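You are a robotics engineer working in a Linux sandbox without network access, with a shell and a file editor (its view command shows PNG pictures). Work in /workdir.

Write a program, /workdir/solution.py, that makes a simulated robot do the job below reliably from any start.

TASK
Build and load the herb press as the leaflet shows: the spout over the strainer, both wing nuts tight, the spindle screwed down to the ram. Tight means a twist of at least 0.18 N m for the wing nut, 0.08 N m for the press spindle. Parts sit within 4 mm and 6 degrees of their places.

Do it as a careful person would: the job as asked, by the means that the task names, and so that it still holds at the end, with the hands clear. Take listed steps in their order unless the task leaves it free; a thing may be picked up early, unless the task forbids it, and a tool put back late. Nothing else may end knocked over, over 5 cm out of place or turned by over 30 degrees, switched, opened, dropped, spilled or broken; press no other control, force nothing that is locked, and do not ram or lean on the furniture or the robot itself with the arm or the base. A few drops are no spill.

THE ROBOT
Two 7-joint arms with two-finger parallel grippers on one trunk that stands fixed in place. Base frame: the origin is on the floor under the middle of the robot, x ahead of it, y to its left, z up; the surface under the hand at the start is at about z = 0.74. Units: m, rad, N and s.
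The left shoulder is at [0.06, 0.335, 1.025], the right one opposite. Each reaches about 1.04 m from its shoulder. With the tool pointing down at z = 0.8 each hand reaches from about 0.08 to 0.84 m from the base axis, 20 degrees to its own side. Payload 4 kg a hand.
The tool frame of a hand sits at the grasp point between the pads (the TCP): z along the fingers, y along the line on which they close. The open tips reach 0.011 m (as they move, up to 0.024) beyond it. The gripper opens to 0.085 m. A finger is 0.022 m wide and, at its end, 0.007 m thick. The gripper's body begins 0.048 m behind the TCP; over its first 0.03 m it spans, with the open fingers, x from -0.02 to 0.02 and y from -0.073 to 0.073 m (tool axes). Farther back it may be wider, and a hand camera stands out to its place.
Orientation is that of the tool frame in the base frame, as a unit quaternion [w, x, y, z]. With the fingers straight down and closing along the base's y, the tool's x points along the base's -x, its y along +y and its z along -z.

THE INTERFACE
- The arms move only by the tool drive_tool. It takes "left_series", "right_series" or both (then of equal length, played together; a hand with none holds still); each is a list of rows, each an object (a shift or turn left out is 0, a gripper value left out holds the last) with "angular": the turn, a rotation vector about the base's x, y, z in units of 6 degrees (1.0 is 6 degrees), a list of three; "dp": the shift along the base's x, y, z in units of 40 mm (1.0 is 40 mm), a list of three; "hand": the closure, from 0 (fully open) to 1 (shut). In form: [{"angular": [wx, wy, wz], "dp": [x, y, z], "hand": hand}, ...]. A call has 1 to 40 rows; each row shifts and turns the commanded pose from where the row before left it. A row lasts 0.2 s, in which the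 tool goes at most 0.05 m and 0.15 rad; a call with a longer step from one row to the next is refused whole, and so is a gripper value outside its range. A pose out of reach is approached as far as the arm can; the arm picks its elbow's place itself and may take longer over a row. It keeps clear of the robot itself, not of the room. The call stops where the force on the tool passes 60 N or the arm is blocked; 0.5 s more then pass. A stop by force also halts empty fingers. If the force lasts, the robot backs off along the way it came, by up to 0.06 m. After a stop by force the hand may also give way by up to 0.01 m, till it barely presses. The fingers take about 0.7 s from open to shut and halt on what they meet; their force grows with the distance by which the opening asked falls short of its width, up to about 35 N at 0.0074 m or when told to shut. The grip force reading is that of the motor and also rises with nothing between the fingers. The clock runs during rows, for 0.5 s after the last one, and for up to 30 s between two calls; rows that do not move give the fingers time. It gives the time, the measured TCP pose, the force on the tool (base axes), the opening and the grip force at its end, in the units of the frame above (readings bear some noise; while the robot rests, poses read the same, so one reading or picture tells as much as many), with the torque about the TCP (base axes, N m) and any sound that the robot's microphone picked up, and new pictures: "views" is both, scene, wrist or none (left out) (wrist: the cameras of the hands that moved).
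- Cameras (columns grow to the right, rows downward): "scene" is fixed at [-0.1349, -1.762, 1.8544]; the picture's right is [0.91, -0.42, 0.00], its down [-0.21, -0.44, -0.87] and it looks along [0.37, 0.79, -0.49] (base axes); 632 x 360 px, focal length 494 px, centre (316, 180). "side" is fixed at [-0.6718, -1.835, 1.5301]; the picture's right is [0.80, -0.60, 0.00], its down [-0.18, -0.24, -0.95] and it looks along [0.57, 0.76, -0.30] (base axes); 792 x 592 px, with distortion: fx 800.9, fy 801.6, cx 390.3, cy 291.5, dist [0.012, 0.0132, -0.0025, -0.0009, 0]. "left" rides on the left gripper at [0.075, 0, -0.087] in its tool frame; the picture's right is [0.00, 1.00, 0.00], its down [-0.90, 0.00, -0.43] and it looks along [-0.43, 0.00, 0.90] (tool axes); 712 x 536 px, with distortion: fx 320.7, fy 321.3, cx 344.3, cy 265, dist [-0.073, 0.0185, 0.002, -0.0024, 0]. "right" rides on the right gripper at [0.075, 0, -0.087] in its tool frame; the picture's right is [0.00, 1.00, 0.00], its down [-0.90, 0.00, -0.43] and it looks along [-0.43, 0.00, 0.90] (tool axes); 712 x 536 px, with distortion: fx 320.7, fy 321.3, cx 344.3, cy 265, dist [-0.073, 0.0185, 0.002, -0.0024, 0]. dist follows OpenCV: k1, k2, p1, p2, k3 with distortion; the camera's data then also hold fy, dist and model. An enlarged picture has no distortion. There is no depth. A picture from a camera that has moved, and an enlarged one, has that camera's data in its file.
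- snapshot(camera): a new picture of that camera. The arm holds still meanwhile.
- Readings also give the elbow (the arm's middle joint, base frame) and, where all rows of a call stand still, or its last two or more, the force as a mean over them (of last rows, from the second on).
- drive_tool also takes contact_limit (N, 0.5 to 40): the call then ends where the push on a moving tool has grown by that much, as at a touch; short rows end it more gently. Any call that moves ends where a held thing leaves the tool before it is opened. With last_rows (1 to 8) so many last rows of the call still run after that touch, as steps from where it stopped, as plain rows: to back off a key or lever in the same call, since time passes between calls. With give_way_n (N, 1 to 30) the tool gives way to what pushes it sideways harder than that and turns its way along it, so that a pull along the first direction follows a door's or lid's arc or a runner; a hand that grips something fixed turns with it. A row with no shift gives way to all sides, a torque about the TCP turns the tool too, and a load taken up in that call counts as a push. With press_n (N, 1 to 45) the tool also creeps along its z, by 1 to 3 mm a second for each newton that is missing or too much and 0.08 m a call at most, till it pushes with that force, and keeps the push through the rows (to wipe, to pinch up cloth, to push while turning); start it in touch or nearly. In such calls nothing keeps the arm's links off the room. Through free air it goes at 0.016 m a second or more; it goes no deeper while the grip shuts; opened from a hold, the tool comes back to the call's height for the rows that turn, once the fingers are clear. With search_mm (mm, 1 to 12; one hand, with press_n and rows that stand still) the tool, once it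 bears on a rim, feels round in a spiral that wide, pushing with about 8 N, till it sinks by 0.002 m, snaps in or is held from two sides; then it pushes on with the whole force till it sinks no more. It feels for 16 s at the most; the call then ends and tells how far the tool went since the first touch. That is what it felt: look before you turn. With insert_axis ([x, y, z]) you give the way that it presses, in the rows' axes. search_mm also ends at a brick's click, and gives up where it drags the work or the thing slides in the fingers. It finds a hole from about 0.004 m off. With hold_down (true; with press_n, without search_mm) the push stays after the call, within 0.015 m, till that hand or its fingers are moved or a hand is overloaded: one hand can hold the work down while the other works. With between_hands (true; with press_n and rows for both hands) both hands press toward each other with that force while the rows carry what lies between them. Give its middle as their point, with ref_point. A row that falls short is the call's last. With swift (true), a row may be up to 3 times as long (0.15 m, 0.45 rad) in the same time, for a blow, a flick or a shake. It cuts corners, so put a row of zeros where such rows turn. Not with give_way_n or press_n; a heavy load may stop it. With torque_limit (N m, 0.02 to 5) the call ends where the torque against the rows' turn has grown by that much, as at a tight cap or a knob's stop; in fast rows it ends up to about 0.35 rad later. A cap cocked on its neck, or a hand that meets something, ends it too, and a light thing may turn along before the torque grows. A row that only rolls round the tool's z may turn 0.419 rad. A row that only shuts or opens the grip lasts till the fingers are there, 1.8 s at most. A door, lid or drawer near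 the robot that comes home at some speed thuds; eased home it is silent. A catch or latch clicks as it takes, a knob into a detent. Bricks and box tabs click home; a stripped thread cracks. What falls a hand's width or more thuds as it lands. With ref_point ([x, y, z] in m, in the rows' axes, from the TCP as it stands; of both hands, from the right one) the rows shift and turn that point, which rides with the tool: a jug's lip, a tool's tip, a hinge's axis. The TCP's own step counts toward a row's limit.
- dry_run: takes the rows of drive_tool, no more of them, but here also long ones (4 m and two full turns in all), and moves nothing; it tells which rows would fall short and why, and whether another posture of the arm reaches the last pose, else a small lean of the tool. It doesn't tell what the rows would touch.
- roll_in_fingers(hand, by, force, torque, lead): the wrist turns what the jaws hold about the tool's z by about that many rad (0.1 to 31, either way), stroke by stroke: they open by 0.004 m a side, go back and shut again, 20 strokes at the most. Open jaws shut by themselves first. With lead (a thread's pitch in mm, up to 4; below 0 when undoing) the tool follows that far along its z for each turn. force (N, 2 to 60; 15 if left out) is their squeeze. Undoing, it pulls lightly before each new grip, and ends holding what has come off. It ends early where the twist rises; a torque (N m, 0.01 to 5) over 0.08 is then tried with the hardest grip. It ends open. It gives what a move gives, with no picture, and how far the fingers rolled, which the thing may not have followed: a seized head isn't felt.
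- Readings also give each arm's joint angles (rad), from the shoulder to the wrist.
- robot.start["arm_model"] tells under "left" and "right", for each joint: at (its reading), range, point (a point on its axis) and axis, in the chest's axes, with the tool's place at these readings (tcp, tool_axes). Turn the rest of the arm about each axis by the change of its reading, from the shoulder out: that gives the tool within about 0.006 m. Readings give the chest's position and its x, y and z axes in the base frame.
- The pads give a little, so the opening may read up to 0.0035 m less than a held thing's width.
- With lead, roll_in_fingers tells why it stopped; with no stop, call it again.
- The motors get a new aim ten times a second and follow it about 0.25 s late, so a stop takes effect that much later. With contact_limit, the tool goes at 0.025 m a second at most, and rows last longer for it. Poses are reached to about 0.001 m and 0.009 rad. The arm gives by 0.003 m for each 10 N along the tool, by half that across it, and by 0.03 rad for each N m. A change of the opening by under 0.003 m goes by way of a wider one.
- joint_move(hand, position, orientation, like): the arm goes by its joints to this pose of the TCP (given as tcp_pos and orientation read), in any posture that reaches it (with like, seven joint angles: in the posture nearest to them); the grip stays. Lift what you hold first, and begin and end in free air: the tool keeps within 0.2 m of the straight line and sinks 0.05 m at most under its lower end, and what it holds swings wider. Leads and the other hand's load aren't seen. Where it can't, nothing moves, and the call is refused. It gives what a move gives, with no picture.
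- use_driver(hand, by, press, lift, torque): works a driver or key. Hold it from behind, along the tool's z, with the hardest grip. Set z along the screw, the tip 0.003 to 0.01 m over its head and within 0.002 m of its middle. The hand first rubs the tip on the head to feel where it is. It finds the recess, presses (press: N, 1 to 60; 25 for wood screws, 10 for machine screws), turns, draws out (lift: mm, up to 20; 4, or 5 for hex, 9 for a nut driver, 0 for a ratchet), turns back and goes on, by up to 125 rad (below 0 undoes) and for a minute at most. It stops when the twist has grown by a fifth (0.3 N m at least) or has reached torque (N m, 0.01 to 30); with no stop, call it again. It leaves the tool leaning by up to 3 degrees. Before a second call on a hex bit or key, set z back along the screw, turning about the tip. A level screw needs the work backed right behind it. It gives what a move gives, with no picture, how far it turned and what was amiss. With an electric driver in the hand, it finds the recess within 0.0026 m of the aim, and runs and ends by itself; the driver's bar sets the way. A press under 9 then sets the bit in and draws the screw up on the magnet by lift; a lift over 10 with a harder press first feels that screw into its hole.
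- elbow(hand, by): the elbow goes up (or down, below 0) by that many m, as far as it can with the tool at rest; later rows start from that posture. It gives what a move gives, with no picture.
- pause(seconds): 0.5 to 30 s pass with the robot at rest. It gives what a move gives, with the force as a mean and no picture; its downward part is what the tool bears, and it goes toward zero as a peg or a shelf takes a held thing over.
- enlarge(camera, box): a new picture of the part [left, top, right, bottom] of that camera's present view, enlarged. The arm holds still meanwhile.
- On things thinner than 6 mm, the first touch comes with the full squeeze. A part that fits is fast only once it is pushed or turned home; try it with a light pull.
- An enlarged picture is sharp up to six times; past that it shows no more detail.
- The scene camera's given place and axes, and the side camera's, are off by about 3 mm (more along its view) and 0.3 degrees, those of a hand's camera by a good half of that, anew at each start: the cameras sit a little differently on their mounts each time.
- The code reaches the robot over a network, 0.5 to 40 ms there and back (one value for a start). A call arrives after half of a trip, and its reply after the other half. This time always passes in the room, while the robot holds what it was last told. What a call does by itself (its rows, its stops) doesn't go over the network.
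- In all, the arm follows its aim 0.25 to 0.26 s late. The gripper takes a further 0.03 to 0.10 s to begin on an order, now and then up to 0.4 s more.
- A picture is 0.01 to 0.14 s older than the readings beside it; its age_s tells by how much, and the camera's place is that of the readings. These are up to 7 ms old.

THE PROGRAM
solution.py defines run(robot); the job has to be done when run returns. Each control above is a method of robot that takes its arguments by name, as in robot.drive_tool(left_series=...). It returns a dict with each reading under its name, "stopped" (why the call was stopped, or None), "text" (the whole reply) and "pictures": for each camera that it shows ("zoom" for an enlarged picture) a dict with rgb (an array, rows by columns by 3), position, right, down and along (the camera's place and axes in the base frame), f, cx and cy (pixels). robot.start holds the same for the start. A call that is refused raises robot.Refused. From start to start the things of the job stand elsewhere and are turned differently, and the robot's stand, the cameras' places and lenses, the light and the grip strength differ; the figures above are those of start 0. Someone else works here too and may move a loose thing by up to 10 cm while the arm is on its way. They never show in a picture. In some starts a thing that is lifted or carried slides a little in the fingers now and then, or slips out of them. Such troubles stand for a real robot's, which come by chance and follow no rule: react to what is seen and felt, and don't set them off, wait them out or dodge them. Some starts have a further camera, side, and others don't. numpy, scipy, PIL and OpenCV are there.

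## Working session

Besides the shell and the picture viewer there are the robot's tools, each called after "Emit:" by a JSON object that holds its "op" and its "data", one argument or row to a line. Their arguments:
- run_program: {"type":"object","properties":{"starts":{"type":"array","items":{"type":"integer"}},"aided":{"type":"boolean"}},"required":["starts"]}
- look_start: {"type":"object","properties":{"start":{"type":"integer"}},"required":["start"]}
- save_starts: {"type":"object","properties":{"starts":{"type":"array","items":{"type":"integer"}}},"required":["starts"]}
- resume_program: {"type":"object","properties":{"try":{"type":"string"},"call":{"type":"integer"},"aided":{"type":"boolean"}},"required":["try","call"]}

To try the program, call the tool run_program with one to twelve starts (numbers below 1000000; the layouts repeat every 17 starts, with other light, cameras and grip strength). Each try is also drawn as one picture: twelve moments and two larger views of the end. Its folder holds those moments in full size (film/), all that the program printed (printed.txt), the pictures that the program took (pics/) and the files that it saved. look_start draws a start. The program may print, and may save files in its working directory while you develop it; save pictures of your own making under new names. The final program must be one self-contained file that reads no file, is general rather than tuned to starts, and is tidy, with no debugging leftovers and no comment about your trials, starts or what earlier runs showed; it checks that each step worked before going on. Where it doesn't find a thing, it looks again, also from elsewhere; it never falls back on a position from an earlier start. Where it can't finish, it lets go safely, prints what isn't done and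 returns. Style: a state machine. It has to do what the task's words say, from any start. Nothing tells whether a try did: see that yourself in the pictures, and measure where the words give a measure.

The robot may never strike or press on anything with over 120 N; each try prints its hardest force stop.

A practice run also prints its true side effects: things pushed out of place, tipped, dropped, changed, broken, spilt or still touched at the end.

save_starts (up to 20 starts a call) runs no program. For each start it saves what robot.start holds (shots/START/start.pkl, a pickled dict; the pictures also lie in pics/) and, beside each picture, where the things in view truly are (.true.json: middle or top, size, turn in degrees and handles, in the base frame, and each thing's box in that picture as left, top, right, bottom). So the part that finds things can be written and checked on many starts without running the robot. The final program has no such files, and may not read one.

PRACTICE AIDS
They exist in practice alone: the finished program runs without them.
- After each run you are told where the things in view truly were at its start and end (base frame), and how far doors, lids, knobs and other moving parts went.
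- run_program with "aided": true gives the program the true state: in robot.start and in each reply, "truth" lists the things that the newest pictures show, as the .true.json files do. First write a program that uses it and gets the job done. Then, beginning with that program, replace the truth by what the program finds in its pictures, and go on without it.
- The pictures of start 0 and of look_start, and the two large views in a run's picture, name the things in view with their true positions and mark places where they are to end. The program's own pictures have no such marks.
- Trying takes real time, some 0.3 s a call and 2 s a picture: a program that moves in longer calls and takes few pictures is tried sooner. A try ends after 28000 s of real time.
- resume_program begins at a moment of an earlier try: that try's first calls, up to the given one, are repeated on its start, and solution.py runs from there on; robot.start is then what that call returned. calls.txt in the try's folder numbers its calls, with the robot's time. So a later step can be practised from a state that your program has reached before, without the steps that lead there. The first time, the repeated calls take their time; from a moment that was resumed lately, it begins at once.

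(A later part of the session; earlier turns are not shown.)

```bash
cd /workdir && sed -n 1,290p src/70_job.py
```

```text
# ---------------------------------------------------------------- the job

class State(Enum):
    SURVEY = auto()
    FIND = auto()
    CHOOSE = auto()
    APPROACH = auto()
    GRASP = auto()
    CARRY = auto()
    SET_DOWN = auto()
    ALIGN = auto()
    INSERT = auto()
    START_THREAD = auto()
    REGRIP = auto()
    SCREW = auto()
    TIGHTEN = auto()
    CHECK = auto()
    RECOVER = auto()
    FINISH = auto()


# Where the hands stand to look over the table: x, the lean outward in degrees, and y of the left and the right hand.
STATIONS = ((0.40, 0, 0.14, -0.44), (0.40, 0, 0.44, -0.14), (0.62, 10, 0.44, -0.14), (0.62, 10, 0.14, -0.44))
OTHER_STATIONS = ((0.32, -8, 0.30, -0.30), (0.52, 4, 0.52, -0.02), (0.70, 16, 0.30, -0.30), (0.52, 4, 0.02, -0.52))
SEARCH_ORDER = (TEAL_TRAY, CREAM_TRAY, LEAFLET, PAN, BEAM, DISC, SPINDLE, BAG, STRAINER, CUP, BASKET, RAM, COLLAR, NUT)
DETOUR = 20
MOST_SETBACKS = 9


class Job:
    """The state machine. Each state is a method that gives the next state."""

    def __init__(self, robot):
        self.robot = robot
        self.arms = [Arm(robot, "left"), Arm(robot, "right")]
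        self.steps = leaflet_steps()
        self.things, self.table, self.frame = [], None, None
        self.arm = self.step = self.thing = self.grip = self.taking = self.place = None
        self.direct, self.holding, self.setbacks = True, False, 0
        self.turned = self.idle_force = self.idle_twist = None

    def run(self, state=State.SURVEY):
        while state:
            checkpoint(self, state)  # dev
            try:
                state = getattr(self, state.name.lower())()
            except (Setback, self.robot.Refused) as setback:
                print(f"{state.name.lower()}: {setback}")
                self.setbacks += 1
                state = State.RECOVER if self.setbacks < MOST_SETBACKS else State.FINISH

    # What is known about the table

    def others(self, *but):
        return [(thing.kind.shape, thing.pose) for thing in self.things if thing not in but]

    def loose(self, kind):
        return [thing for thing in self.things if thing.kind is kind and not thing.seated]

    def missing(self, kind):
        return kind.count - sum(thing.kind is kind for thing in self.things)

    def seat(self, step):
        """Where a step's part belongs."""
        seat = self.frame.pose @ flat(np.array([*step.spot, step.height]) * MM)
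        for thing in self.things:
            if thing.seated and thing.kind is step.guide:
                seat.p[:2] = thing.pose.p[:2]
        return seat

    def seats(self, step):
        """All the poses in which a step's part may meet its seat."""
        return alike(self.seat(step), 0 if step.pitch else step.kind.fold)

    def move_frame(self, pose):
        change = pose @ self.frame.pose.inverse()
        for thing in self.things:
            if thing.seated or thing is self.frame:
                thing.pose = change @ thing.pose

    def take_stock(self, views, region=WHOLE_TABLE):
        """Search the views for all that is missing."""
        for kind in filter(self.missing, SEARCH_ORDER):
            for merit, pose in search(kind, views, self.others(), self.table, region, self.missing(kind)):
                note("found", kind.name, merit, pose.p, round(pose.yaw / DEG), round(angle_between(pose.axis, EZ) / DEG))  # dev
                self.things.append(Thing(kind, pose, [view for view in views if view.inside(view.project(pose.p))]))

    def search_near(self, thing, views):
        """Look for a thing round where it was; tells whether it was found."""
        but = [other for other in self.things if other is thing or thing is self.frame and other.seated]
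        region = (thing.pose.p[:2] - 0.14, thing.pose.p[:2] + 0.14)
        for merit, pose in search(thing.kind, views, self.others(*but), self.table, region):
            note("found again", thing.kind.name, merit, pose.p, (pose.p - thing.pose.p) / MM)  # dev
            if thing is self.frame:
                self.move_frame(pose)
            thing.pose, thing.views = pose, list(views)
            return True
        return False

    def review(self, view):
        """Follow the things in a wide picture that are no longer where they were."""
        for thing in self.things:
            if not thing.seated and not (self.holding and thing is self.thing):
                merit, sight = quality(thing.kind.shape, thing.pose, [view], self.others(thing))
                in_view = view.inside(view.project(thing.pose(thing.kind.shape.skin(0.02)))).mean() > 0.8
                if in_view and sight > 0.9 and merit < 0.4 * thing.kind.least:
                    note("poor", thing.kind.name, merit, sight)  # dev
                    self.search_near(thing, [view])

    def sight(self, thing):
        """Fit a loose thing to a new close picture; tells whether it is there."""
        kind, others = thing.kind, self.others(thing)
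        view = self.arm.look(thing.middle, kind.shape.radius + 0.015)
        merit, anew = settle(kind, thing.pose, [view], others, 2.5, 4)
        note("sight", kind.name, merit, (anew.p - thing.pose.p) / MM)  # dev
        if merit < 0.6 * kind.least:
            show("missed", view, kind, anew, others)  # dev
            return False
        thing.views = thing.views + [view]
        thing.pose = fit_resting(kind, thing.pose, thing.views, others)
        if quality(kind.shape, thing.pose, [view], others)[0] < 0.7 * merit:
            thing.views, thing.pose = [view], fit_resting(kind, anew, [view], others)
        note("   at", thing.pose.p, "yaw %.1f" % (thing.pose.yaw / DEG), "tilt", angle_between(thing.pose.axis, EZ) / DEG, "views", len(thing.views), quality(kind.shape, thing.pose, [view], others)[0])  # dev
        show("sight", view, kind, thing.pose, others)  # dev
        return True

    def sight_frame(self):
        """Fit the frame to a new picture."""
        view, others = self.arm.look(self.frame.middle - 0.03 * EZ, 0.13), self.others(self.frame)
        pose = refine(FRAME.shape, self.frame.pose, [view], others, freedom((4, 4, 0), (0, 0, 2)))
        merit = quality(FRAME.shape, pose, [view], others)[0]
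        note("frame", merit, (pose.p - self.frame.pose.p) / MM, (pose.yaw - self.frame.pose.yaw) / DEG)  # dev
        show("frame", view, FRAME, pose, others)  # dev
        if merit > FRAME.least:
            self.move_frame(pose)
        elif self.search_near(self.frame, [view, self.arm.look()]):
            raise Setback("the press frame has moved")

    def sight_load(self):
        """Fit the held thing to a new picture: it may sit a little off in the fingers, or have slid."""
        arm, thing, shape = self.arm, self.thing, self.thing.kind.shape
        self.check_hold()
        view, others = arm.look(thing.middle, shape.radius + 0.012), self.others(thing)
        expected = view.tool @ self.grip.pose.inverse()
        lean, twist = bool(thing.kind.slack[1]), bool(thing.kind.fold)
        firm = freedom((1, 0.5, 0.7), (0.5 * lean, 1 * lean, 2 * twist), view.tool.R)
        slack = freedom((3, 0.5, 5), (1 * lean, 7 * lean, 4 * twist), view.tool.R)
        fits = [refine(shape, expected, [view], others, firm),
                refine(shape, seek(shape, expected, [view], others, slack, 5), [view], others, firm)]
        merits = [agreement(shape, pose, [view], others) for pose in fits]
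        thing.pose = fits[int(merits[1] > 1.25 * merits[0])]
        note("load", merits, *[((f.p - expected.p) @ view.tool.R / MM, rotvec(f.R @ expected.R.T) @ view.tool.R / DEG) for f in fits])  # dev
        show("load", view, thing.kind, thing.pose, others, expected=expected)  # dev
        self.grip = Grip(thing.pose.inverse() @ view.tool, self.grip.width, 0)

    def has_hold(self):
        return self.holding and self.arm.gap > self.grip.width - 5 * MM

    def check_hold(self):
        self.thing.pose = self.arm.tool @ self.grip.pose.inverse()
        if not self.has_hold():
            raise Setback(f"the {self.thing.kind.name} has left the fingers")

    # Moving about

    def look_over_table(self, stations):
        views = []
        for x, lean, *ys in stations:
            goals = [Pose((x, y, 1.09), rot(-EY * lean * DEG) @ DOWN) for y in ys]
            series = [arm.rows(arm.sweep(arm.tool, goal)) for arm, goal in zip(self.arms, goals)]
            length = max(map(len, series)) + 2
            left, right = ([Arm.opening(OPEN)] + rows + [{}] * (length - len(rows)) for rows in series)
            for first in range(0, length + 1, 40):
                reply = self.robot.drive_tool(left_series=left[first:first + 40], right_series=right[first:first + 40])
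                if any([arm.read(reply) for arm in self.arms]):
                    raise Setback(f"the arms were stopped: {reply['stopped']}")
            note("both", *[(a.tool.p, a.joints) for a in self.arms])  # dev
            views += [arm.look(box=(110, 0, 602, 370)) for arm in self.arms]
        return views

    def travel(self, arm, goal, gap=None):
        """Take a hand, with what it holds, over everything to the goal."""
        loaded = self.holding and arm is self.arm
        points = thin(hand_points(max(arm.gap, gap or 0)), 1600)
        if loaded:
            points = np.vstack([points, self.grip.pose.local(self.thing.kind.shape.skin(6 * MM))])
        goal = arm.within_reach(goal)
        arm.follow(route(arm, goal, points, self.others(*[self.thing] * loaded)), gap)
        arm.go(goal, 4 * MM)

    def park(self, arm):
        goal = arm.rolled((0.34, 0.5 * arm.side, 1.06), 1.5)
        if np.linalg.norm(arm.tool.p - goal.p) > 0.02:
            self.travel(arm, goal)

    def use(self, arm):
        self.arm = arm
        self.park(self.arms[arm is self.arms[0]])

    def rise(self, height):
        arm = self.arm
        arm.follow([arm.within_reach(arm.tool.shifted(t * height * EZ), FARTHEST - 0.015 * t) for t in (0.25, 0.5, 1)])

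    def let_go(self):
        """Open the fingers a little and draw them up clear of the thing."""
        arm, shape = self.arm, self.thing.kind.shape
        arm.set_gap(self.grip.width + 9 * MM)
        self.holding = False
        self.rise(max(self.thing.pose.p[2] + shape.bounds[1, 2] + 0.055 - arm.tool.p[2], 0.03))

    def lower(self, force):
        """Lower the held part until it bears; gives how far it stayed above its place."""
        arm, goal = self.arm, self.place @ self.grip.pose
        arm.feel(EZ * (goal.p[2] - 4 * MM - arm.tool.p[2]), force)
        self.check_hold()
        note("lowered", (arm.tool.p - goal.p) / MM)  # dev
        return arm.tool.p[2] - goal.p[2]

    # Planning

    def plan(self, steps, things):
        """Pick the step, the part, the arm and the grip that are easiest together."""
        def cost_of(option):
            step, thing, arm, grip = option
            others = self.others(thing)
            taking, way = plan_taking(arm, thing, grip, others)
            if taking == math.inf:
                return taking
            placing = plan_placing(arm, grip, self.seats(step), others, step)[0]
            ways[option] = way, placing < DETOUR
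            return taking + min(placing, DETOUR)

        ways = {}
        options = [(option[3].cost + 0.3 * (option[2] is not self.arm), option)
                   for option in product(steps, things, self.arms, grips(things[0].kind))]
        cost, option = cheapest(options, cost_of)
        if option is None:
            raise Setback(f"there is no way to take hold of the {things[0].kind.name}")
        self.step, self.thing, arm, self.grip = option
        self.taking, self.direct = ways[option]
        note("plan", arm.hand, "cost", cost, "grip", self.grip.cost, self.grip.width, "direct", self.direct, "open", self.taking[1], "yaw", self.taking[0].yaw / DEG, "lean", angle_between(self.taking[0].axis, -EZ) / DEG)  # dev
        self.use(arm)

    def free_place(self):
        """A clear place that the hand reaches and from which the part can be taken well to its seat."""
        others, seat = self.others(self.thing), self.seat(self.step)
        ease = {arm: arm.strain(arm.rolled(seat.p + 0.03 * EZ, 0)) for arm in self.arms}
        options = []
        for cost, spot in free_spots(self.thing.kind.shape, self.table, others):
            retaking = min(ease[arm] + arm.strain(arm.rolled(spot + 0.03 * EZ, 0)) for arm in self.arms)
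            leaving = self.arm.strain(self.arm.rolled(spot + 0.03 * EZ, 0))
            options.append((cost + retaking + leaving + 3 * np.linalg.norm(spot - seat.p), flat(spot)))
        options.sort(key=lambda entry: entry[0])
        plans = [(cost, *plan_placing(self.arm, self.grip, alike(spot, 0), others)) for cost, spot in options[:60:5]]
        place = min(plans, key=lambda plan: plan[0] + plan[1], default=[None])[-1]
        if place is None:
            raise Setback(f"there is no free place to set the {self.thing.kind.name} down")
        return place

    def over_part(self, gap):
        """The planned grasp, raised until the fingertips are this far over the part."""
        tool, top = self.taking[0], self.thing.pose(self.thing.kind.shape.skin(0.01))[:, 2].max()
        return tool.shifted(EZ * max(top + gap + 0.024 - tool.p[2], 0.01))

    def over_place(self, gap):
        """The tool's pose with the held part this far over where it first meets its place."""
        return (self.place @ self.grip.pose).shifted(EZ * (gap + self.direct * self.step.entry * MM))

    def aim_at_seat(self):
        """Aim the held part at its seat, turned as little as may be; tells whether the hand can take it there."""
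        held, step = upright(self.thing.pose), self.step
        self.place = Pose(self.seat(step).p, held.R)
        if step.kind.fold and not step.pitch:
            self.place = min(self.seats(step), key=lambda seat: abs(wrap(seat.yaw - held.yaw)))
        return plan_placing(self.arm, self.grip, [self.place], self.others(self.thing), step)[0] < math.inf

    # The states

    def survey(self):
        """Look over the whole table, set the cameras true on the frame, and find everything."""
        for arm in self.arms:
            arm.straighten(Pose((0.4, 0.3 * arm.side, 1.12), DOWN))
        views = self.look_over_table(OTHER_STATIONS if self.setbacks % 2 else STATIONS)
        for arm in self.arms:
            arm.wood = wood_tone([view for view in views if view.arm is arm])
        self.table = table_outline(views)
        found = search(FRAME, views, [], self.table)
        if not found:
```

```bash
cd /workdir && sed -n 290,540p src/70_job.py; cat dev/hooks.py dev/probe.py tools/mk.py tools/lib.py tools/ed.py tools/sheet.py
```

```text
        if not found:
            raise Setback("the press frame is not to be seen")
        frame = Thing(FRAME, found[0][1])
        self.things, fits = [frame], []
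        for arm in self.arms:
            self.use(arm)
            for roll in (2.1, 0, -2.1):
                self.travel(arm, arm.rolled((*frame.pose.p[:2], 0.99), roll))
                views.append(arm.look(frame.middle - 0.03 * EZ, 0.13))
            fits.append(calibrate(arm, FRAME.shape, frame.pose, [view for view in views if view.arm is arm], []))
            note("calibrated", fits[-1].p, fits[-1].yaw / DEG, arm.mount_error.p / MM, rotvec(arm.mount_error.R) / DEG, arm.mount.p)  # dev
        frame.pose, self.frame = mean_pose(fits), frame
        self.take_stock(views)
        return State.FIND if any(map(self.missing, PARTS)) else State.CHOOSE

    def find(self):
        """Look again for what is missing: round where the part in hand was last, then over the whole table."""
        arm, lost, self.thing = self.arm, self.thing, None
        if lost in self.things and not lost.seated:
            self.things.remove(lost)
            views, last = [], lost.pose.p
            for roll in (1.5, -1.5):
                self.travel(arm, arm.rolled((*last[:2], 1.02), roll), OPEN)
                views.append(arm.look())
                self.review(views[-1])
            self.take_stock(views, (last[:2] - 0.16, last[:2] + 0.16))
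            if not self.missing(lost.kind):
                return State.CHOOSE
        for arm in self.arms:
            self.park(arm)
        self.take_stock(self.look_over_table(STATIONS if self.setbacks % 2 else OTHER_STATIONS))
        if self.step and not self.loose(self.step.kind):
            raise Setback(f"the {self.step.kind.name} is not to be seen")
        return State.CHOOSE

    def choose(self):
        """Take up the leaflet's next step."""
        to_do = [step for step in self.steps if not step.thing]
        if not to_do:
            return State.FINISH
        self.step, kind = to_do[0], to_do[0].kind
        if not self.loose(kind):
            return State.FIND
        self.plan([step for step in to_do if step.kind is kind], self.loose(kind))
        return State.APPROACH

    def approach(self):
        """Go over the part and see that it, and what is round it, is still there."""
        arm, was = self.arm, self.thing.pose
        self.travel(arm, self.over_part(0.06), self.taking[1])
        self.review(arm.look())
        if not self.sight(self.thing):
            return State.FIND
        self.plan([self.step], [self.thing])
        if np.linalg.norm(self.thing.pose.p - was.p) > 0.015 or arm is not self.arm:
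            return State.APPROACH
        return State.GRASP

    def grasp(self):
        """Take a last close look, feel down round the part and close the fingers on it."""
        arm, thing = self.arm, self.thing
        was, (tool, opening) = thing.pose, self.taking
        self.travel(arm, self.over_part(0.012), opening)
        if not self.sight(thing):
            return State.FIND
        if np.linalg.norm(thing.pose.p - was.p) > 4 * MM:
            return State.APPROACH
        tool = thing.pose @ was.inverse() @ tool
        arm.go(arm.within_reach(tool.shifted(EZ * (arm.tool.p[2] - tool.p[2])), FARTHEST), 1 * MM)
        if arm.drive(arm.rows([tool], 3.5 * MM), contact_limit=4) and arm.tool.p[2] > tool.p[2] + 2.5 * MM:
            raise Setback(f"the fingers met something on their way down to the {thing.kind.name}")
        arm.set_gap(self.grip.width - 10 * MM)
        if abs(arm.gap - self.grip.width) > 4 * MM:
            raise Setback(f"the fingers did not close on the {thing.kind.name} as expected")
        off = tool.local(arm.tool.p) * [1, 0, 1]
        self.grip = Grip(self.grip.pose @ Pose(off), self.grip.width, 0)
        self.holding, thing.views = True, []
        return State.CARRY

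    def carry(self):
        """Take the part over its seat or, where this grip will not do there, over a free place for a new one."""
        if self.direct:
            others = self.others(self.thing)
            cost, self.place = plan_placing(self.arm, self.grip, self.seats(self.step), others, self.step)
            self.direct = cost < 2 * DETOUR
            note("aim", cost)  # dev
        if not self.direct:
            self.place = self.free_place()
        note("carry", self.direct, self.place.p, "tool yaw", (self.place @ self.grip.pose).yaw / DEG)  # dev
        self.travel(self.arm, self.over_place(0.02))
        return State.ALIGN if self.direct else State.SET_DOWN

    def set_down(self):
        self.sight_load()
        self.arm.go(self.over_place(8 * MM), 1.5 * MM)
        if self.lower(3) > 4 * MM:
            raise Setback(f"something lies where the {self.thing.kind.name} was to be set down")
        self.let_go()
        self.thing.pose = Pose([*self.thing.pose.p[:2], self.place.p[2]], upright(self.thing.pose).R)
        return State.CHOOSE

    def align(self):
        """Measure the frame and the held part, and bring the part just over its seat."""
        arm = self.arm
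        self.check_hold()
        self.sight_frame()
        for close in (False, True, True):
            self.sight_load()
            if not self.aim_at_seat():
                raise Setback(f"the {self.thing.kind.name} sits badly in the fingers")
            goal = self.over_place(3 * MM)
            there = close and np.linalg.norm(goal.p - arm.tool.p) < 2.5 * MM
            arm.go(goal, 0.4 * MM if there else 1.5 * MM)
            if there:
                break
        return State.START_THREAD if self.step.pitch else State.INSERT

    def insert(self):
        """Lower the part onto its seat; where it catches on a rim, feel for the way in."""
        arm, step = self.arm, self.step
        short = self.lower(4)
        if short > 2.5 * MM and step.entry > 1:
            arm.drive([{}] * 5, press_n=8, search_mm=3, insert_axis=[0, 0, -1])
            self.check_hold()
            short = self.thing.pose.p[2] - self.place.p[2]
            note("searched", (self.thing.pose.p - self.place.p) / MM)  # dev
        if short > max(4, 0.4 * step.entry) * MM:
            raise Setback(f"the {step.kind.name} does not go home")
        self.let_go()
        return State.CHECK

    def start_thread(self):
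        """Set the part on its thread, turn it in under a light push, and try it with a light pull."""
        arm, step = self.arm, self.step
        self.idle_force, self.idle_twist = arm.force, arm.moment[2]
        self.lower(3)
        angle, height = arm.spin_left(-1), arm.tool.p[2]
        turns = np.linspace(0, angle, 2 + int(angle / 0.14))[1:]
        arm.drive(arm.rows([arm.steady.turned(-EZ * turn, self.thing.pose.p) for turn in turns]),
                  press_n=3, insert_axis=[0, 0, -1])
        note("sank", (height - arm.tool.p[2]) / MM, "of", angle / 2 / math.pi * step.pitch)  # dev
        self.check_hold()
        if not arm.feel(3 * MM * EZ, 2.5, 0.5 * MM):
            raise Setback(f"the thread of the {step.kind.name} has not caught")
        self.turned = angle
        return State.REGRIP

    def screwed(self):
        """How far the part has gone down its thread, by the turns that it was given."""
        return min(self.turned / (2 * math.pi) * self.step.pitch, self.step.travel) * MM

    def regrip(self):
        """Open, turn the hand back, and take the part again, straight and in the middle."""
        arm, kind = self.arm, self.step.kind
        spare, tips = THREAD_HOLDS[kind]
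        arm.set_gap(self.grip.width + spare * MM)
        height = self.place.p[2] - self.screwed() + tips * MM + fingertip(self.grip.width)
        arm.go(Pose([*self.place.p[:2], height], swing(arm.tool.axis, -EZ) @ arm.tool.R), 0.8 * MM)
        if arm.spin(math.pi if kind.fold else arm.spin_left(1), 0.39):
            raise Setback(f"the fingers met something as they went back round the {kind.name}")
        self.idle_force, self.idle_twist = arm.force, arm.moment[2]
        arm.set_gap(self.grip.width - 10 * MM)
        if abs(arm.gap - self.grip.width) > 4 * MM:
            raise Setback(f"the fingers did not close on the {kind.name} as expected")
        self.holding = True
        return State.SCREW

    def turn(self, angle, step, **options):
        """Turn the held part clockwise along its thread; gives the reason where that was stopped."""
        arm, yaw = self.arm, self.arm.tool.yaw
        stopped = arm.spin(-angle, step, self.step.pitch * MM, **options)
        self.turned += (yaw - arm.tool.yaw + 0.3) % (2 * math.pi) - 0.3
        self.thing.pose = flat(self.place.p - self.screwed() * EZ, arm.tool.yaw)
        return stopped

    def screw(self):
        """One stroke of the wrist: brisk while the thread's end is far, slow near it."""
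        arm, step = self.arm, self.step
        left = (step.travel / step.pitch * 2 * math.pi - self.turned) - arm.spin_left(-1)
        if left < -8 * math.pi:
            raise Setback(f"the {step.kind.name} turns without end")
        stopped = self.turn(arm.spin_left(-1), 0.3 if left > 2 * math.pi else 0.1, torque_limit=0.1)
        note("turns", self.turned / 2 / math.pi, "F", arm.force - self.idle_force, "M", arm.moment[2] - self.idle_twist)  # dev
        return State.TIGHTEN if stopped else State.REGRIP

    def tighten(self):
        """Turn on in small steps until the twist is well over what counts as tight."""
        arm = self.arm
        for _ in range(25):
            note("twist", self.turned / 2 / math.pi, arm.moment[2] - self.idle_twist, arm.force - self.idle_force)  # dev
            if arm.moment[2] - self.idle_twist > self.step.twist:
                self.let_go()
                return State.CHECK
            if arm.spin_left(-1) < -0.4:
                break
            self.turn(0.035, 0.035)
        return State.REGRIP

    def check(self):
        """See that the part sits where it belongs."""
        arm, thing, step = self.arm, self.thing, self.step
        shape, others = thing.kind.shape, self.others(thing)
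        seat = Pose(self.seat(step).p - step.travel * MM * EZ, upright(thing.pose).R)
        view = arm.look(seat(shape.middle), shape.radius + 0.015)
        lean, twist = 1.5 * bool(thing.kind.slack[1]), 4 * bool(thing.kind.fold)
        pose = refine(shape, seat, [view], others, freedom((2, 2, 1), (lean, lean, twist)), (3, 2, 1.3, 0.8, 0.6, 0.5))
        merit = quality(shape, pose, [view], others)[0]
        note("check", agreement(shape, pose, [view], others), merit, (pose.p - seat.p) / MM, angle_between(pose.axis, EZ) / DEG, wrap(pose.yaw - self.frame.pose.yaw) / DEG)  # dev
        show("check", view, thing.kind, pose, others, expected=seat)  # dev
        thing.pose, thing.seated, step.thing = pose, True, thing
        self.turned, self.setbacks = None, 0
        print(f"the {thing.kind.name} is in place")
        return State.CHOOSE

    def recover(self):
        """Get the hand clear after a setback, and go on from what it now holds."""
        if not self.frame:
            return State.SURVEY
        if not self.thing or self.thing.seated:
            return State.CHOOSE
        if self.turned is not None:
            return State.REGRIP
        if self.has_hold():
            self.rise(max(self.over_place(0.02).p[2] - self.arm.tool.p[2], 0.01))
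            self.direct = self.direct and self.setbacks % 3 != 0
            return State.CARRY
        if not self.holding:
            self.arm.set_gap(self.taking[1])
        self.holding = False
        self.rise(0.06)
        return State.FIND

    def finish(self):
        """Let go, take the hands away and say what is left undone."""
        with suppress(Setback, self.robot.Refused):
            if self.holding:
                self.let_go()
            for arm in self.arms:
                self.park(arm)
        missing = [step.kind.name for step in self.steps if not step.thing]
        print("Not done: " + ", ".join(missing) if missing else "The press is built and loaded.")
        return None


def run(robot):
    Job(robot).run()


# ======== dev hooks
import pickle, time, os, sys, io, traceback
np.set_printoptions(precision=4, suppress=True, linewidth=250)
LOG = None
T0 = time.time()
CALLS = [0]
TRUTH = [None]
def fmt(a):
    if isinstance(a, (float, np.floating)): return '%.3g' % a
    if isinstance(a, np.ndarray): return '[' + ' '.join(('%.4f' if 0.02 < abs(a).max() < 1.3 and len(a) == 3 and 0.7 < a[2] < 1.3 and a[0] > 0.2 else '%.2f') % v for v in a.ravel()) + ']'
    if isinstance(a, (list, tuple)): return '(' + ' '.join(map(fmt, a)) + ')'
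    return str(a)
def note(*a):
    global LOG
    if LOG is None: LOG = open('log.txt', 'w')
    LOG.write(' '.join(map(fmt, a)) + '\n'); LOG.flush()
_print = print
def print(*a):
    _print(*a); note('>>', *a)
def trace(arm, n, options):
    r = arm.reply
    extra = [l for l in r['text'].split('\n') if not l.startswith(('left', 'right', 'chest', 'time_s'))]
    note('      .', CALLS[0], r['time_s'], arm.hand[0], n, options or '', arm.tool.p, 'yaw %.0f' % (arm.tool.yaw / DEG), 'gap %.1f' % (arm.gap * 1000), 'F', arm.force, 'M', arm.moment, 'q', arm.joints, *extra)
def show(name, view, kind, pose, others, **more):
    P(open('v%03d_%s_%s.pkl' % (CALLS[0], name, kind.name.split()[-1]), 'wb')).dump(dict(view=view, kind=kind, pose=pose, others=[([k for k in FIXTURES + PARTS if k.shape is s][0], p) for s, p in others], truth=TRUTH[0], **more))
    for t in TRUTH[0] or []:
        if t['name'].split()[-1] == kind.name.split()[-1] and np.linalg.norm(np.subtract(t['centre'], pose(kind.shape.middle))) < 0.05:
            note('      true', (np.subtract(t['centre'], pose(kind.shape.middle))) / MM, 'yaw', t['yaw'], 'tilt', t['tilt'], 'foot', t['foot_top_z'][0], {k: v for k, v in t.items() if k not in ('name','centre','size','yaw','tilt','foot_top_z','box')} or '')
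    im = (255 * (view.rgb / 255.) ** 0.75).astype(np.uint8)
    p, _ = view.edges(kind.shape, pose, others)
    for q in view.project(p): cv2.circle(im, tuple(int(v * 16) for v in q), 18, (255, 0, 0), -1, cv2.LINE_AA, 4)
    cv2.imwrite('v%03d_%s_%s.jpg' % (CALLS[0], name, kind.name.split()[-1]), im[:, :, ::-1])
class Counting:
    def __init__(s, robot): s.r = robot; s.start = robot.start; s.Refused = robot.Refused
    def __getattr__(s, name):
        f = getattr(s.r, name)
        def call(**k):
            CALLS[0] += 1
            r = f(**k)
            if r.get('truth'): TRUTH[0] = r['truth'] if isinstance(r['truth'], list) else r['truth'].get('things')
            return r
        return call
SAVED = {}
class P(pickle.Pickler):
    def persistent_id(s, o):
        if isinstance(o, Counting): return ('robot',)
        if isinstance(o, Kind): return ('kind', o.name)
        if isinstance(o, State): return ('state', o.name)
        if isinstance(o, type) and o.__name__ in ('Job', 'Arm', 'Pose', 'View', 'Thing', 'Step', 'Grip'): return ('class', o.__name__)
        if isinstance(o, np.ndarray) and o.nbytes > 100000:
            if id(o) not in SAVED:
                SAVED[id(o)] = (o, os.path.abspath('a%d.npy' % len(SAVED)))
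                if o.dtype == np.uint8: SAVED[id(o)] = (o, SAVED[id(o)][1][:-3] + 'png'); cv2.imwrite(SAVED[id(o)][1], o)
                else: SAVED[id(o)] = (o, None)
            return ('array', os.path.basename(SAVED[id(o)][1] or ''), o.shape)
def load(path, robot=None):
    cache = {}
    class U(pickle.Unpickler):
        def persistent_load(s, p):
            if p[0] == 'robot': return robot
            if p[0] == 'kind': return [k for k in FIXTURES + PARTS if k.name == p[1]][0]
            if p[0] == 'state': return State[p[1]]
            if p[0] == 'class': return globals()[p[1]]
            if not p[1]: return np.ones(p[2], np.float32)
            if p[1] not in cache: cache[p[1]] = cv2.imread(os.path.join(os.path.dirname(path), p[1]))
            return cache[p[1]]
    return U(open(path, 'rb')).load()
def checkpoint(job, state):
    note('##', state.name, job.thing.kind.name if job.thing else '', 'call', CALLS[0], 'real %.0f' % (time.time() - T0), 'cpu %.0f' % time.process_time())
    if state.name not in ('REGRIP', 'SCREW') or job.turned < 5: P(open('c%03d_%s.pkl' % (CALLS[0], state.name), 'wb')).dump((job, state))
    if STOP_AT and STOP_AT(job, state): raise SystemExit
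def run(robot):
    robot = Counting(robot)
    try:
        if RESUME:
            job, state = load(RESUME, robot); CALLS[0] = int(os.path.basename(RESUME)[1:].split('_')[0])
            fresh = leaflet_steps()
            for a, b in zip(job.steps, fresh): a.__dict__.update({k: v for k, v in b.__dict__.items() if k != 'thing'})
            for k, v in Job.__new__(Job).__dict__.items(): job.__dict__.setdefault(k, v)
            if 'experiment' in globals(): return experiment(job, state)
            job.run(state)
        else: Job(robot).run()
    except SystemExit: pass
    except Exception: note(traceback.format_exc()); raise

def run(robot):
    raw = robot; robot = Counting(robot); job = Job(robot)
    TRUTH[0] = raw.start['truth'] if isinstance(raw.start['truth'], list) else raw.start['truth']['things']
    names = {'press frame':FRAME,'press ram':RAM,'press beam':BEAM,'brass collar':COLLAR,'wing nut':NUT,'press spindle':SPINDLE,'stave basket':BASKET,'oil cup':CUP,'brass strainer':STRAINER,'drip pan':PAN,'drain disc':DISC,'herb bag':BAG,'teal parts tray':TEAL_TRAY,'cream parts tray':CREAM_TRAY}
    def tp(t):
        k = names[t['name']]; pose = flat([*t['centre'][:2], t['foot_top_z'][0]], t['yaw'] * DEG)
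        return pose.shifted(pose.R[:, 1] * .013) if k is PAN else pose
    tr = {}
    for t in TRUTH[0]:
        if t['name'] in names:
            th = Thing(names[t['name']], tp(t)); job.things.append(th); tr[th] = t
    job.frame = [t for t in job.things if t.kind is FRAME][0]
    def update(tag):
        for th in job.things:
            c = [t for t in TRUTH[0] if names.get(t['name']) is th.kind and not any(o is not th and tr[o]['centre'] == t['centre'] for o in job.things)]
            if not c: continue
            t = min(c, key=lambda t: np.linalg.norm(np.subtract(t['centre'], tr[th]['centre'])))
            if job.holding and th is job.thing:
                note('  held', tag, job.arm.reply['time_s'], job.arm.tool.local(t['centre']) / MM, 'tilt', t['tilt'], 'yaw', round(wrap(t['yaw'] * DEG - job.arm.tool.yaw) / DEG), 'gap %.1f' % (job.arm.gap / MM), 'foot', t['foot_top_z'][0])
            elif np.linalg.norm(np.subtract(t['centre'], tr[th]['centre'])) > 0.0025:
                if th is not job.thing or tag != 'released': _print('MOVED', tag, th.kind.name, tr[th]['centre'], t['centre'], t['yaw'], t['tilt'])
                th.pose = tp(t)
            tr[th] = t
    import random; random.seed(int(job.frame.pose.p[0] * 1e4))
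    count = 0
    for kind in (CUP, RAM, SPINDLE, COLLAR, NUT, BASKET, DISC, STRAINER):
        c = [t for t in job.things if t.kind is kind and tr[t]['tilt'] < 2 and t.pose.p[0] < 0.68]
        if not c or count >= 6: continue
        try:
            job.plan([s for s in job.steps if s.kind is kind][:1], c)
            arm = job.arm; note('##', kind.name); count += 1
            for _ in range(2):
                was = job.thing.pose
                job.travel(job.arm, job.over_part(0.02), job.taking[1]); update('approach')
                if job.thing.pose is was: break
                job.plan([job.step], [job.thing])
            arm = job.arm; tool = job.taking[0]
            arm.drive(arm.rows([tool], 10 * MM) + STILL); arm.set_gap(job.grip.width - 10 * MM); job.holding = True; update('closed')
            ref = job.arm.tool.local(tr[job.thing]['centre'])
            try:
                arm.follow([arm.within_reach(tool.shifted(0.06 * EZ))]); update('lifted')
                job.travel(arm, Pose([*job.frame.pose.p[:2], 0.95 + tool.p[2] - 0.74], tool.R)); update('carried')
                job.travel(arm, tool.shifted(0.03 * EZ)); update('back')
                off = job.arm.tool.local(tr[job.thing]['centre']) - ref
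                if np.linalg.norm(off) > 1.6 * MM: _print('SLID', kind.name, fmt(off / MM), tr[job.thing]['tilt']); arm.look(arm.tool.p, 0.06)
                arm.drive(arm.rows([tool], 5 * MM), contact_limit=4)
            except Setback as e:
                _print('SETBACK', kind.name, e); update('lost'); robot.pause(seconds=2); update('lost'); t = tr[job.thing]; _print('  lies', t['centre'], t['tilt'], t['foot_top_z'], 'tool', arm.tool.p, 'from', tool.p, arm.reply['text'][-200:])
                job.holding = False; job.thing.pose = tp(t); job.rise(0.05); continue
            job.let_go(); update('released')
        except Setback as e:
            _print('setback', kind.name, e); job.holding = False
    _print('lifts', count, 'real %.0f' % (time.time() - T0))
"""mk.py [final] [resume=path] [stop=expr] [exp=file]"""
import sys,glob,re
a=dict(x.split('=',1) if '=' in x else (x,1) for x in sys.argv[1:])
src=''.join(open(f).read() for f in sorted(glob.glob('/workdir/src/[0-9]*.py')))
if 'final' in a: src=''.join(l for l in src.splitlines(True) if not l.rstrip().endswith('# dev'))
else:
    res=sorted(glob.glob('/workdir/runs/'+a['resume']))[-1] if 'resume' in a else None
    if res: print(res)
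    src+=open('/workdir/dev/hooks.py').read()+f"\nRESUME={res!r}\nSTOP_AT={'lambda job,state: '+a['stop'] if 'stop' in a else None}\n"
    if 'exp' in a: src+=open(a['exp']).read()
open('/workdir/solution.py','w').write(src); compile(src,'s','exec'); print(len(src.splitlines()),'lines')
import glob,pickle,sys,math,json
sys.path.insert(0,'/workdir/tools')
from vt import *
from truth import truth
def build(upto='99'):
    src=''.join(open(f).read() for f in sorted(glob.glob('/workdir/src/[0-9]*.py')) if f.split('/')[-1][:2]<=upto)
    import os
    if not os.path.exists('/workdir/dev/built.py') or open('/workdir/dev/built.py').read()!=src: open('/workdir/dev/built.py','w').write(src)
    sys.path.insert(0,'/workdir/dev')
    import built
    return built
def overlay(S,view,items,k=1,others=()):
    im=cv2.resize(view.rgb,None,fx=k,fy=k,interpolation=cv2.INTER_CUBIC)
    im=(255*(im/255.)**0.75).astype(np.uint8)
    for shape,pose in items:
        p,_=view.edges(shape,pose,others)
        for q in view.project(p): cv2.circle(im,tuple(int(v*16) for v in ((q+.5)*k-.5)),20,(255,0,0),-1,cv2.LINE_AA,4)
    return im
class FakeArm:
    def __init__(s,S,hand,gap=0.085):
        s.hand=hand; s.gap=gap; s.mount_error=S.Pose(); s.mount=S.Pose([.0751,0,-.0875],S.rot(np.array([-349.1,-349.05,1542.15])/1000))
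def record(S):
    c0=S.Shape.circle
    def circle(self,r,z,x=0,y=0,**k):
        self.__dict__.setdefault('circs',[]).append((r,z,x,y)); return c0(self,r,z,x,y,**k)
    S.Shape.circle=circle
def edge_report(S,shape,poses,views,others=(),reach=1.0,xy=0):
    rows={}
    if not isinstance(poses,list): poses=[poses]*len(views)
    for v,pose in zip(views,poses):
        pts,ac=v.edges(shape,pose,others)
        if len(pts)<8: continue
        off,con=v.find_edges(pts,ac,reach/1000)
        loc=pose.local(pts)*1000; a=ac@pose.R
        for l,aa,o,c in zip(loc,a,off,con):
            key=None
            for r,z,x,y in getattr(shape,'circs',[]):
                if abs(np.hypot(l[0]-x,l[1]-y)-r)<1e-3 and abs(l[2]-z)<1e-3: key=('circle',r,z,x,y); break
            else:
                for r,m in shape.sides:
                    x,y=m[0,:2]*1000
                    if abs(np.hypot(l[0]-x,l[1]-y)-r*1000)<1e-3: key=('side',round(r*1000,2),0,round(x),round(y)); break
            if key: rad=S.unit([l[0]-x,l[1]-y,0])
            else:
                e=shape.edge_points*1000; j=np.argmin(np.linalg.norm(e-l,axis=1)); t=shape.edge_tangents[j]
                rad=S.unit(np.cross(t,[0,0,1])); rad=rad*np.sign(rad@l); key=('line',*(rad*(rad@l))[:2].round(0).astype(int).tolist(),round(float(l[2]),1) if abs(t[2])<1e-6 else 'slope')
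            rows.setdefault(key,[]).append((aa@rad,aa[2],o*1000,c,*(aa[:2]*(key[0]!='line')*xy)))
    for k,r in sorted(rows.items(),key=str):
        r=np.array(r)
        if len(r)<8: continue
        w=r[:,3]**2/(r[:,3]**2+.12**2); x=np.zeros(4); A=r[:,[0,1,4,5]]
        for it in range(8):
            e=r[:,2]-A@x; ww=w/(1+(e/0.3)**2)
            x=np.linalg.solve(A.T@(A*ww[:,None])+0.02*np.eye(4),A.T@(ww*r[:,2]))
        print('   ',*k,'| n',len(r),('dr %.2f dz %.2f'+' dx %.2f dy %.2f'*xy)%tuple(x[:2+2*xy]),'con %.2f'%np.median(r[:,3]),'inl %.2f'%np.mean((abs(e)<.35)&(r[:,3]>.08)))
NAMES={'press frame':'frame','press ram':'ram','press beam':'beam','brass collar':'collar','wing nut':'nut','press spindle':'spindle','stave basket':'basket','oil cup':'cup','brass strainer':'strainer','drip pan':'pan','drain disc':'disc','herb bag':'bag','teal parts tray':'teal','cream parts tray':'cream'}
def true_pose(S,t):
    k=NAMES[t['name']]
    pose=S.flat([*t['centre'][:2],t['foot_top_z'][0]],t['yaw']*S.DEG)
    if t['tilt']>1 and k in('beam','nut'): pose.p[2]=t['centre'][2]-.0103
    if k=='pan': pose=pose.shifted(pose.R[:,1]*.013)
    return k,pose
def devmod():
    import importlib.util,subprocess
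    src=''.join(open(f).read() for f in sorted(glob.glob('/workdir/src/[0-9]*.py')))+open('/workdir/dev/hooks.py').read()+'\nRESUME=STOP_AT=None\nLOG=sys.stdout\n'
    import types; m=types.ModuleType('sol'); sys.modules['sol']=m; open('/tmp/sol.py','w').write(src); exec(compile(src,'/tmp/sol.py','exec'),m.__dict__); m.print=m._print
    return m
def ck(S,pat):
    return S.load(sorted(glob.glob('/workdir/runs/'+pat))[-1])[0]
def vrect(v,o,ur,vr,s=10,grid=2,R=np.eye(3),axes=(0,1)):
    c=v.camera; d=dict(position=c.p,right=c.R[:,0],down=c.R[:,1],along=c.R[:,2],f=v.f,cx=v.centre[0]-.5,cy=v.centre[1]-.5,rgb=v.rgb)
    return rect(d,o,R[:,axes[0]],R[:,axes[1]],ur,vr,s,grid)
def picview(S,run,n,arm):
    d=glob.glob('/workdir/runs/'+run)[-1]
    p=json.load(open(f'{d}/pics/{n:03d}_zoom.json')); p['rgb']=cv2.imread(f'{d}/pics/{n:03d}_zoom.png')[:,:,::-1].copy()
    return S.View(p,arm)
def edit(f,*pairs):
    f='/workdir/src/'+f if '/' not in f else f
    p=open(f).read()
    for a,b in zip(pairs[::2],pairs[1::2]):
        assert p.count(a)==1,(f,a,p.count(a))
        p=p.replace(a,b)
    open(f,'w').write(p)
def between(f,a,b,new):
    f='/workdir/src/'+f if '/' not in f else f
    p=open(f).read(); assert p.count(a)==1,(a,p.count(a)); i=p.index(a); j=p.index(b,i+len(a)) if b else len(p)
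    open(f,'w').write(p[:i]+new+p[j:])
"""sheet.py RUNGLOB FILEGLOB[,FILEGLOB] [cols] [w]"""
import sys,glob,cv2,os,numpy as np
sys.path.insert(0,'/workdir/tools')
from vt import *
fs=[f for d in sorted(glob.glob('/workdir/runs/'+sys.argv[1])) for g in sys.argv[2].split(',') for f in sorted(glob.glob(d+'/'+g))]
n=int(sys.argv[3]) if len(sys.argv)>3 else 4; w=int(sys.argv[4]) if len(sys.argv)>4 else 1600//n
ims=[]
for f in fs[:30]:
    im=cv2.imread(f)[:,:,::-1]; im=cv2.resize(im,(w,w*3//4),interpolation=cv2.INTER_AREA).copy()
    cv2.putText(im,f.split('runs/')[1][:3]+' '+os.path.basename(f)[:-4],(3,14),0,0.45,(255,255,0),1); ims.append(im)
save('sheet',tile(ims,n,(w,w*3//4))); print(len(fs))
```

```bash
cd /workdir && rm dev/probe.py && python tools/mk.py && ls runs/ && ls runs/015_start11 | grep -i spindle; cat tools/vt.py; grep -n "spindle" runs/015_start11/log.txt | grep -v '^[0-9]*:      \.' | cut -c1-200 | head -30
```

```text
1874 lines
002_start0
003_start0
004_start14
005_start14
006_start14
007_start11
008_start11
009_start11
010_start11
011_start0
011_start10
011_start3
011_start5
012_start1
012_start11
012_start12
012_start13
012_start15
012_start16
012_start2
012_start4
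012_start6
012_start7
012_start8
012_start9
013_start11
014_start11
015_start11
016_start17
016_start18
v382_sight_spindle.jpg
v382_sight_spindle.pkl
v384_sight_spindle.jpg
v384_sight_spindle.pkl
v389_load_spindle.jpg
v389_load_spindle.pkl
v391_load_spindle.jpg
v391_load_spindle.pkl
v394_load_spindle.jpg
v394_load_spindle.pkl
v401_missed_spindle.jpg
v401_missed_spindle.pkl
import numpy as np, cv2
def tile(ims,n,sz=(475,358)):
    ims=[cv2.resize(i,sz,interpolation=cv2.INTER_AREA) for i in ims]
    while len(ims)%n: ims.append(ims[0]*0)
    return np.vstack([np.hstack(ims[i:i+n]) for i in range(0,len(ims),n)])
def save(name,im): cv2.imwrite(f'/workdir/view/{name}.png',np.ascontiguousarray(im[:,:,::-1]))
def proj(c,P):
    v=np.asarray(P)-c['position']; z=v@c['along']; x=v@c['right']/z; y=v@c['down']/z
    if 'dist' in c:
        k1,k2,p1,p2,k3=c['dist']; r=x*x+y*y; k=1+r*(k1+r*(k2+r*k3))
        x,y=x*k+2*p1*x*y+p2*(r+2*x*x),y*k+p1*(r+2*y*y)+2*p2*x*y
    return np.stack([c['cx']+c['f']*x,c['cy']+c.get('fy',c['f'])*y],-1)
def rect(c,o,u,v,ur,vr,s=8,grid=5):
    a=np.arange(ur[0],ur[1],1/s); b=np.arange(vr[1],vr[0],-1/s)
    P=np.array(o)+a[None,:,None]*np.array(u)/1000+b[:,None,None]*np.array(v)/1000
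    m=proj(c,P).astype(np.float32)
    im=cv2.remap(c['rgb'],m[...,0],m[...,1],cv2.INTER_LINEAR)
    im=(255*(im/255.)**0.7).astype(np.uint8)
    if grid:
        o2=im.copy()
        for g in range(int(np.ceil(ur[0]/grid))*grid,int(ur[1])+1,grid):
            x=int((g-ur[0])*s); cv2.line(o2,(x,0),(x,im.shape[0]),(0,0,255) if g%(2*grid) else (255,0,0),1)
        for g in range(int(np.ceil(vr[0]/grid))*grid,int(vr[1])+1,grid):
            y=int((vr[1]-g)*s); cv2.line(o2,(0,y),(im.shape[1],y),(0,0,255) if g%(2*grid) else (255,0,0),1)
        im=cv2.addWeighted(im,0.65,o2,0.35,0)
        for g in range(int(np.ceil(ur[0]/grid/2))*grid*2,int(ur[1])+1,grid*2): cv2.putText(im,str(g),(int((g-ur[0])*s)+2,12),0,0.4,(255,0,0),1)
        for g in range(int(np.ceil(vr[0]/grid/2))*grid*2,int(vr[1])+1,grid*2): cv2.putText(im,str(g),(2,int((vr[1]-g)*s)-2),0,0.4,(255,0,0),1)
    return im
def side(c,o,ur,vr,**k):
    d=np.array(o)-c['position']; d[2]=0; d/=np.linalg.norm(d)
    return rect(c,o,[d[1],-d[0],0],[0,0,1],ur,vr,**k)
def hcat(ims):
    h=max(i.shape[0] for i in ims); return np.hstack([np.pad(i,((0,h-i.shape[0]),(0,4),(0,0))) for i in ims])
def vcat(ims):
    w=max(i.shape[1] for i in ims); return np.vstack([np.pad(i,((0,4),(0,w-i.shape[1]),(0,0))) for i in ims])
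22:found spindle 0.599 [0.6113 -0.3245 0.7445] 0 0
772:## APPROACH spindle call 379 real 1301 cpu 112
774:sight spindle 0.459 [1.47 -1.02 0.77]
779:## GRASP spindle call 382 real 1310 cpu 113
781:sight spindle 0.469 [0.62 -1.07 -0.45]
787:## CARRY spindle call 386 real 1318 cpu 114
791:## ALIGN spindle call 387 real 1327 cpu 115
799:>> align: the spindle sits badly in the fingers
800:## RECOVER spindle call 391 real 1336 cpu 116
802:## CARRY spindle call 392 real 1338 cpu 116
806:## SET_DOWN spindle call 393 real 1348 cpu 117
814:## CHOOSE spindle call 398 real 1357 cpu 118
816:## APPROACH spindle call 398 real 1357 cpu 118
818:poor spindle 0 1
819:sight spindle 0.0118 [13.72 25.70 13.75]
820:## FIND spindle call 401 real 1363 cpu 119
828:>> find: the spindle is not to be seen
839:>> find: the spindle is not to be seen
850:>> find: the spindle is not to be seen
860:>> find: the spindle is not to be seen
870:>> find: the spindle is not to be seen
880:>> find: the spindle is not to be seen
890:>> find: the spindle is not to be seen
900:>> find: the spindle is not to be seen
905:>> Not done: spindle
```

```bash
cd /workdir && python tools/sheet.py '015*' 'v*spindle.jpg' 3 530
```

```text
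6
```

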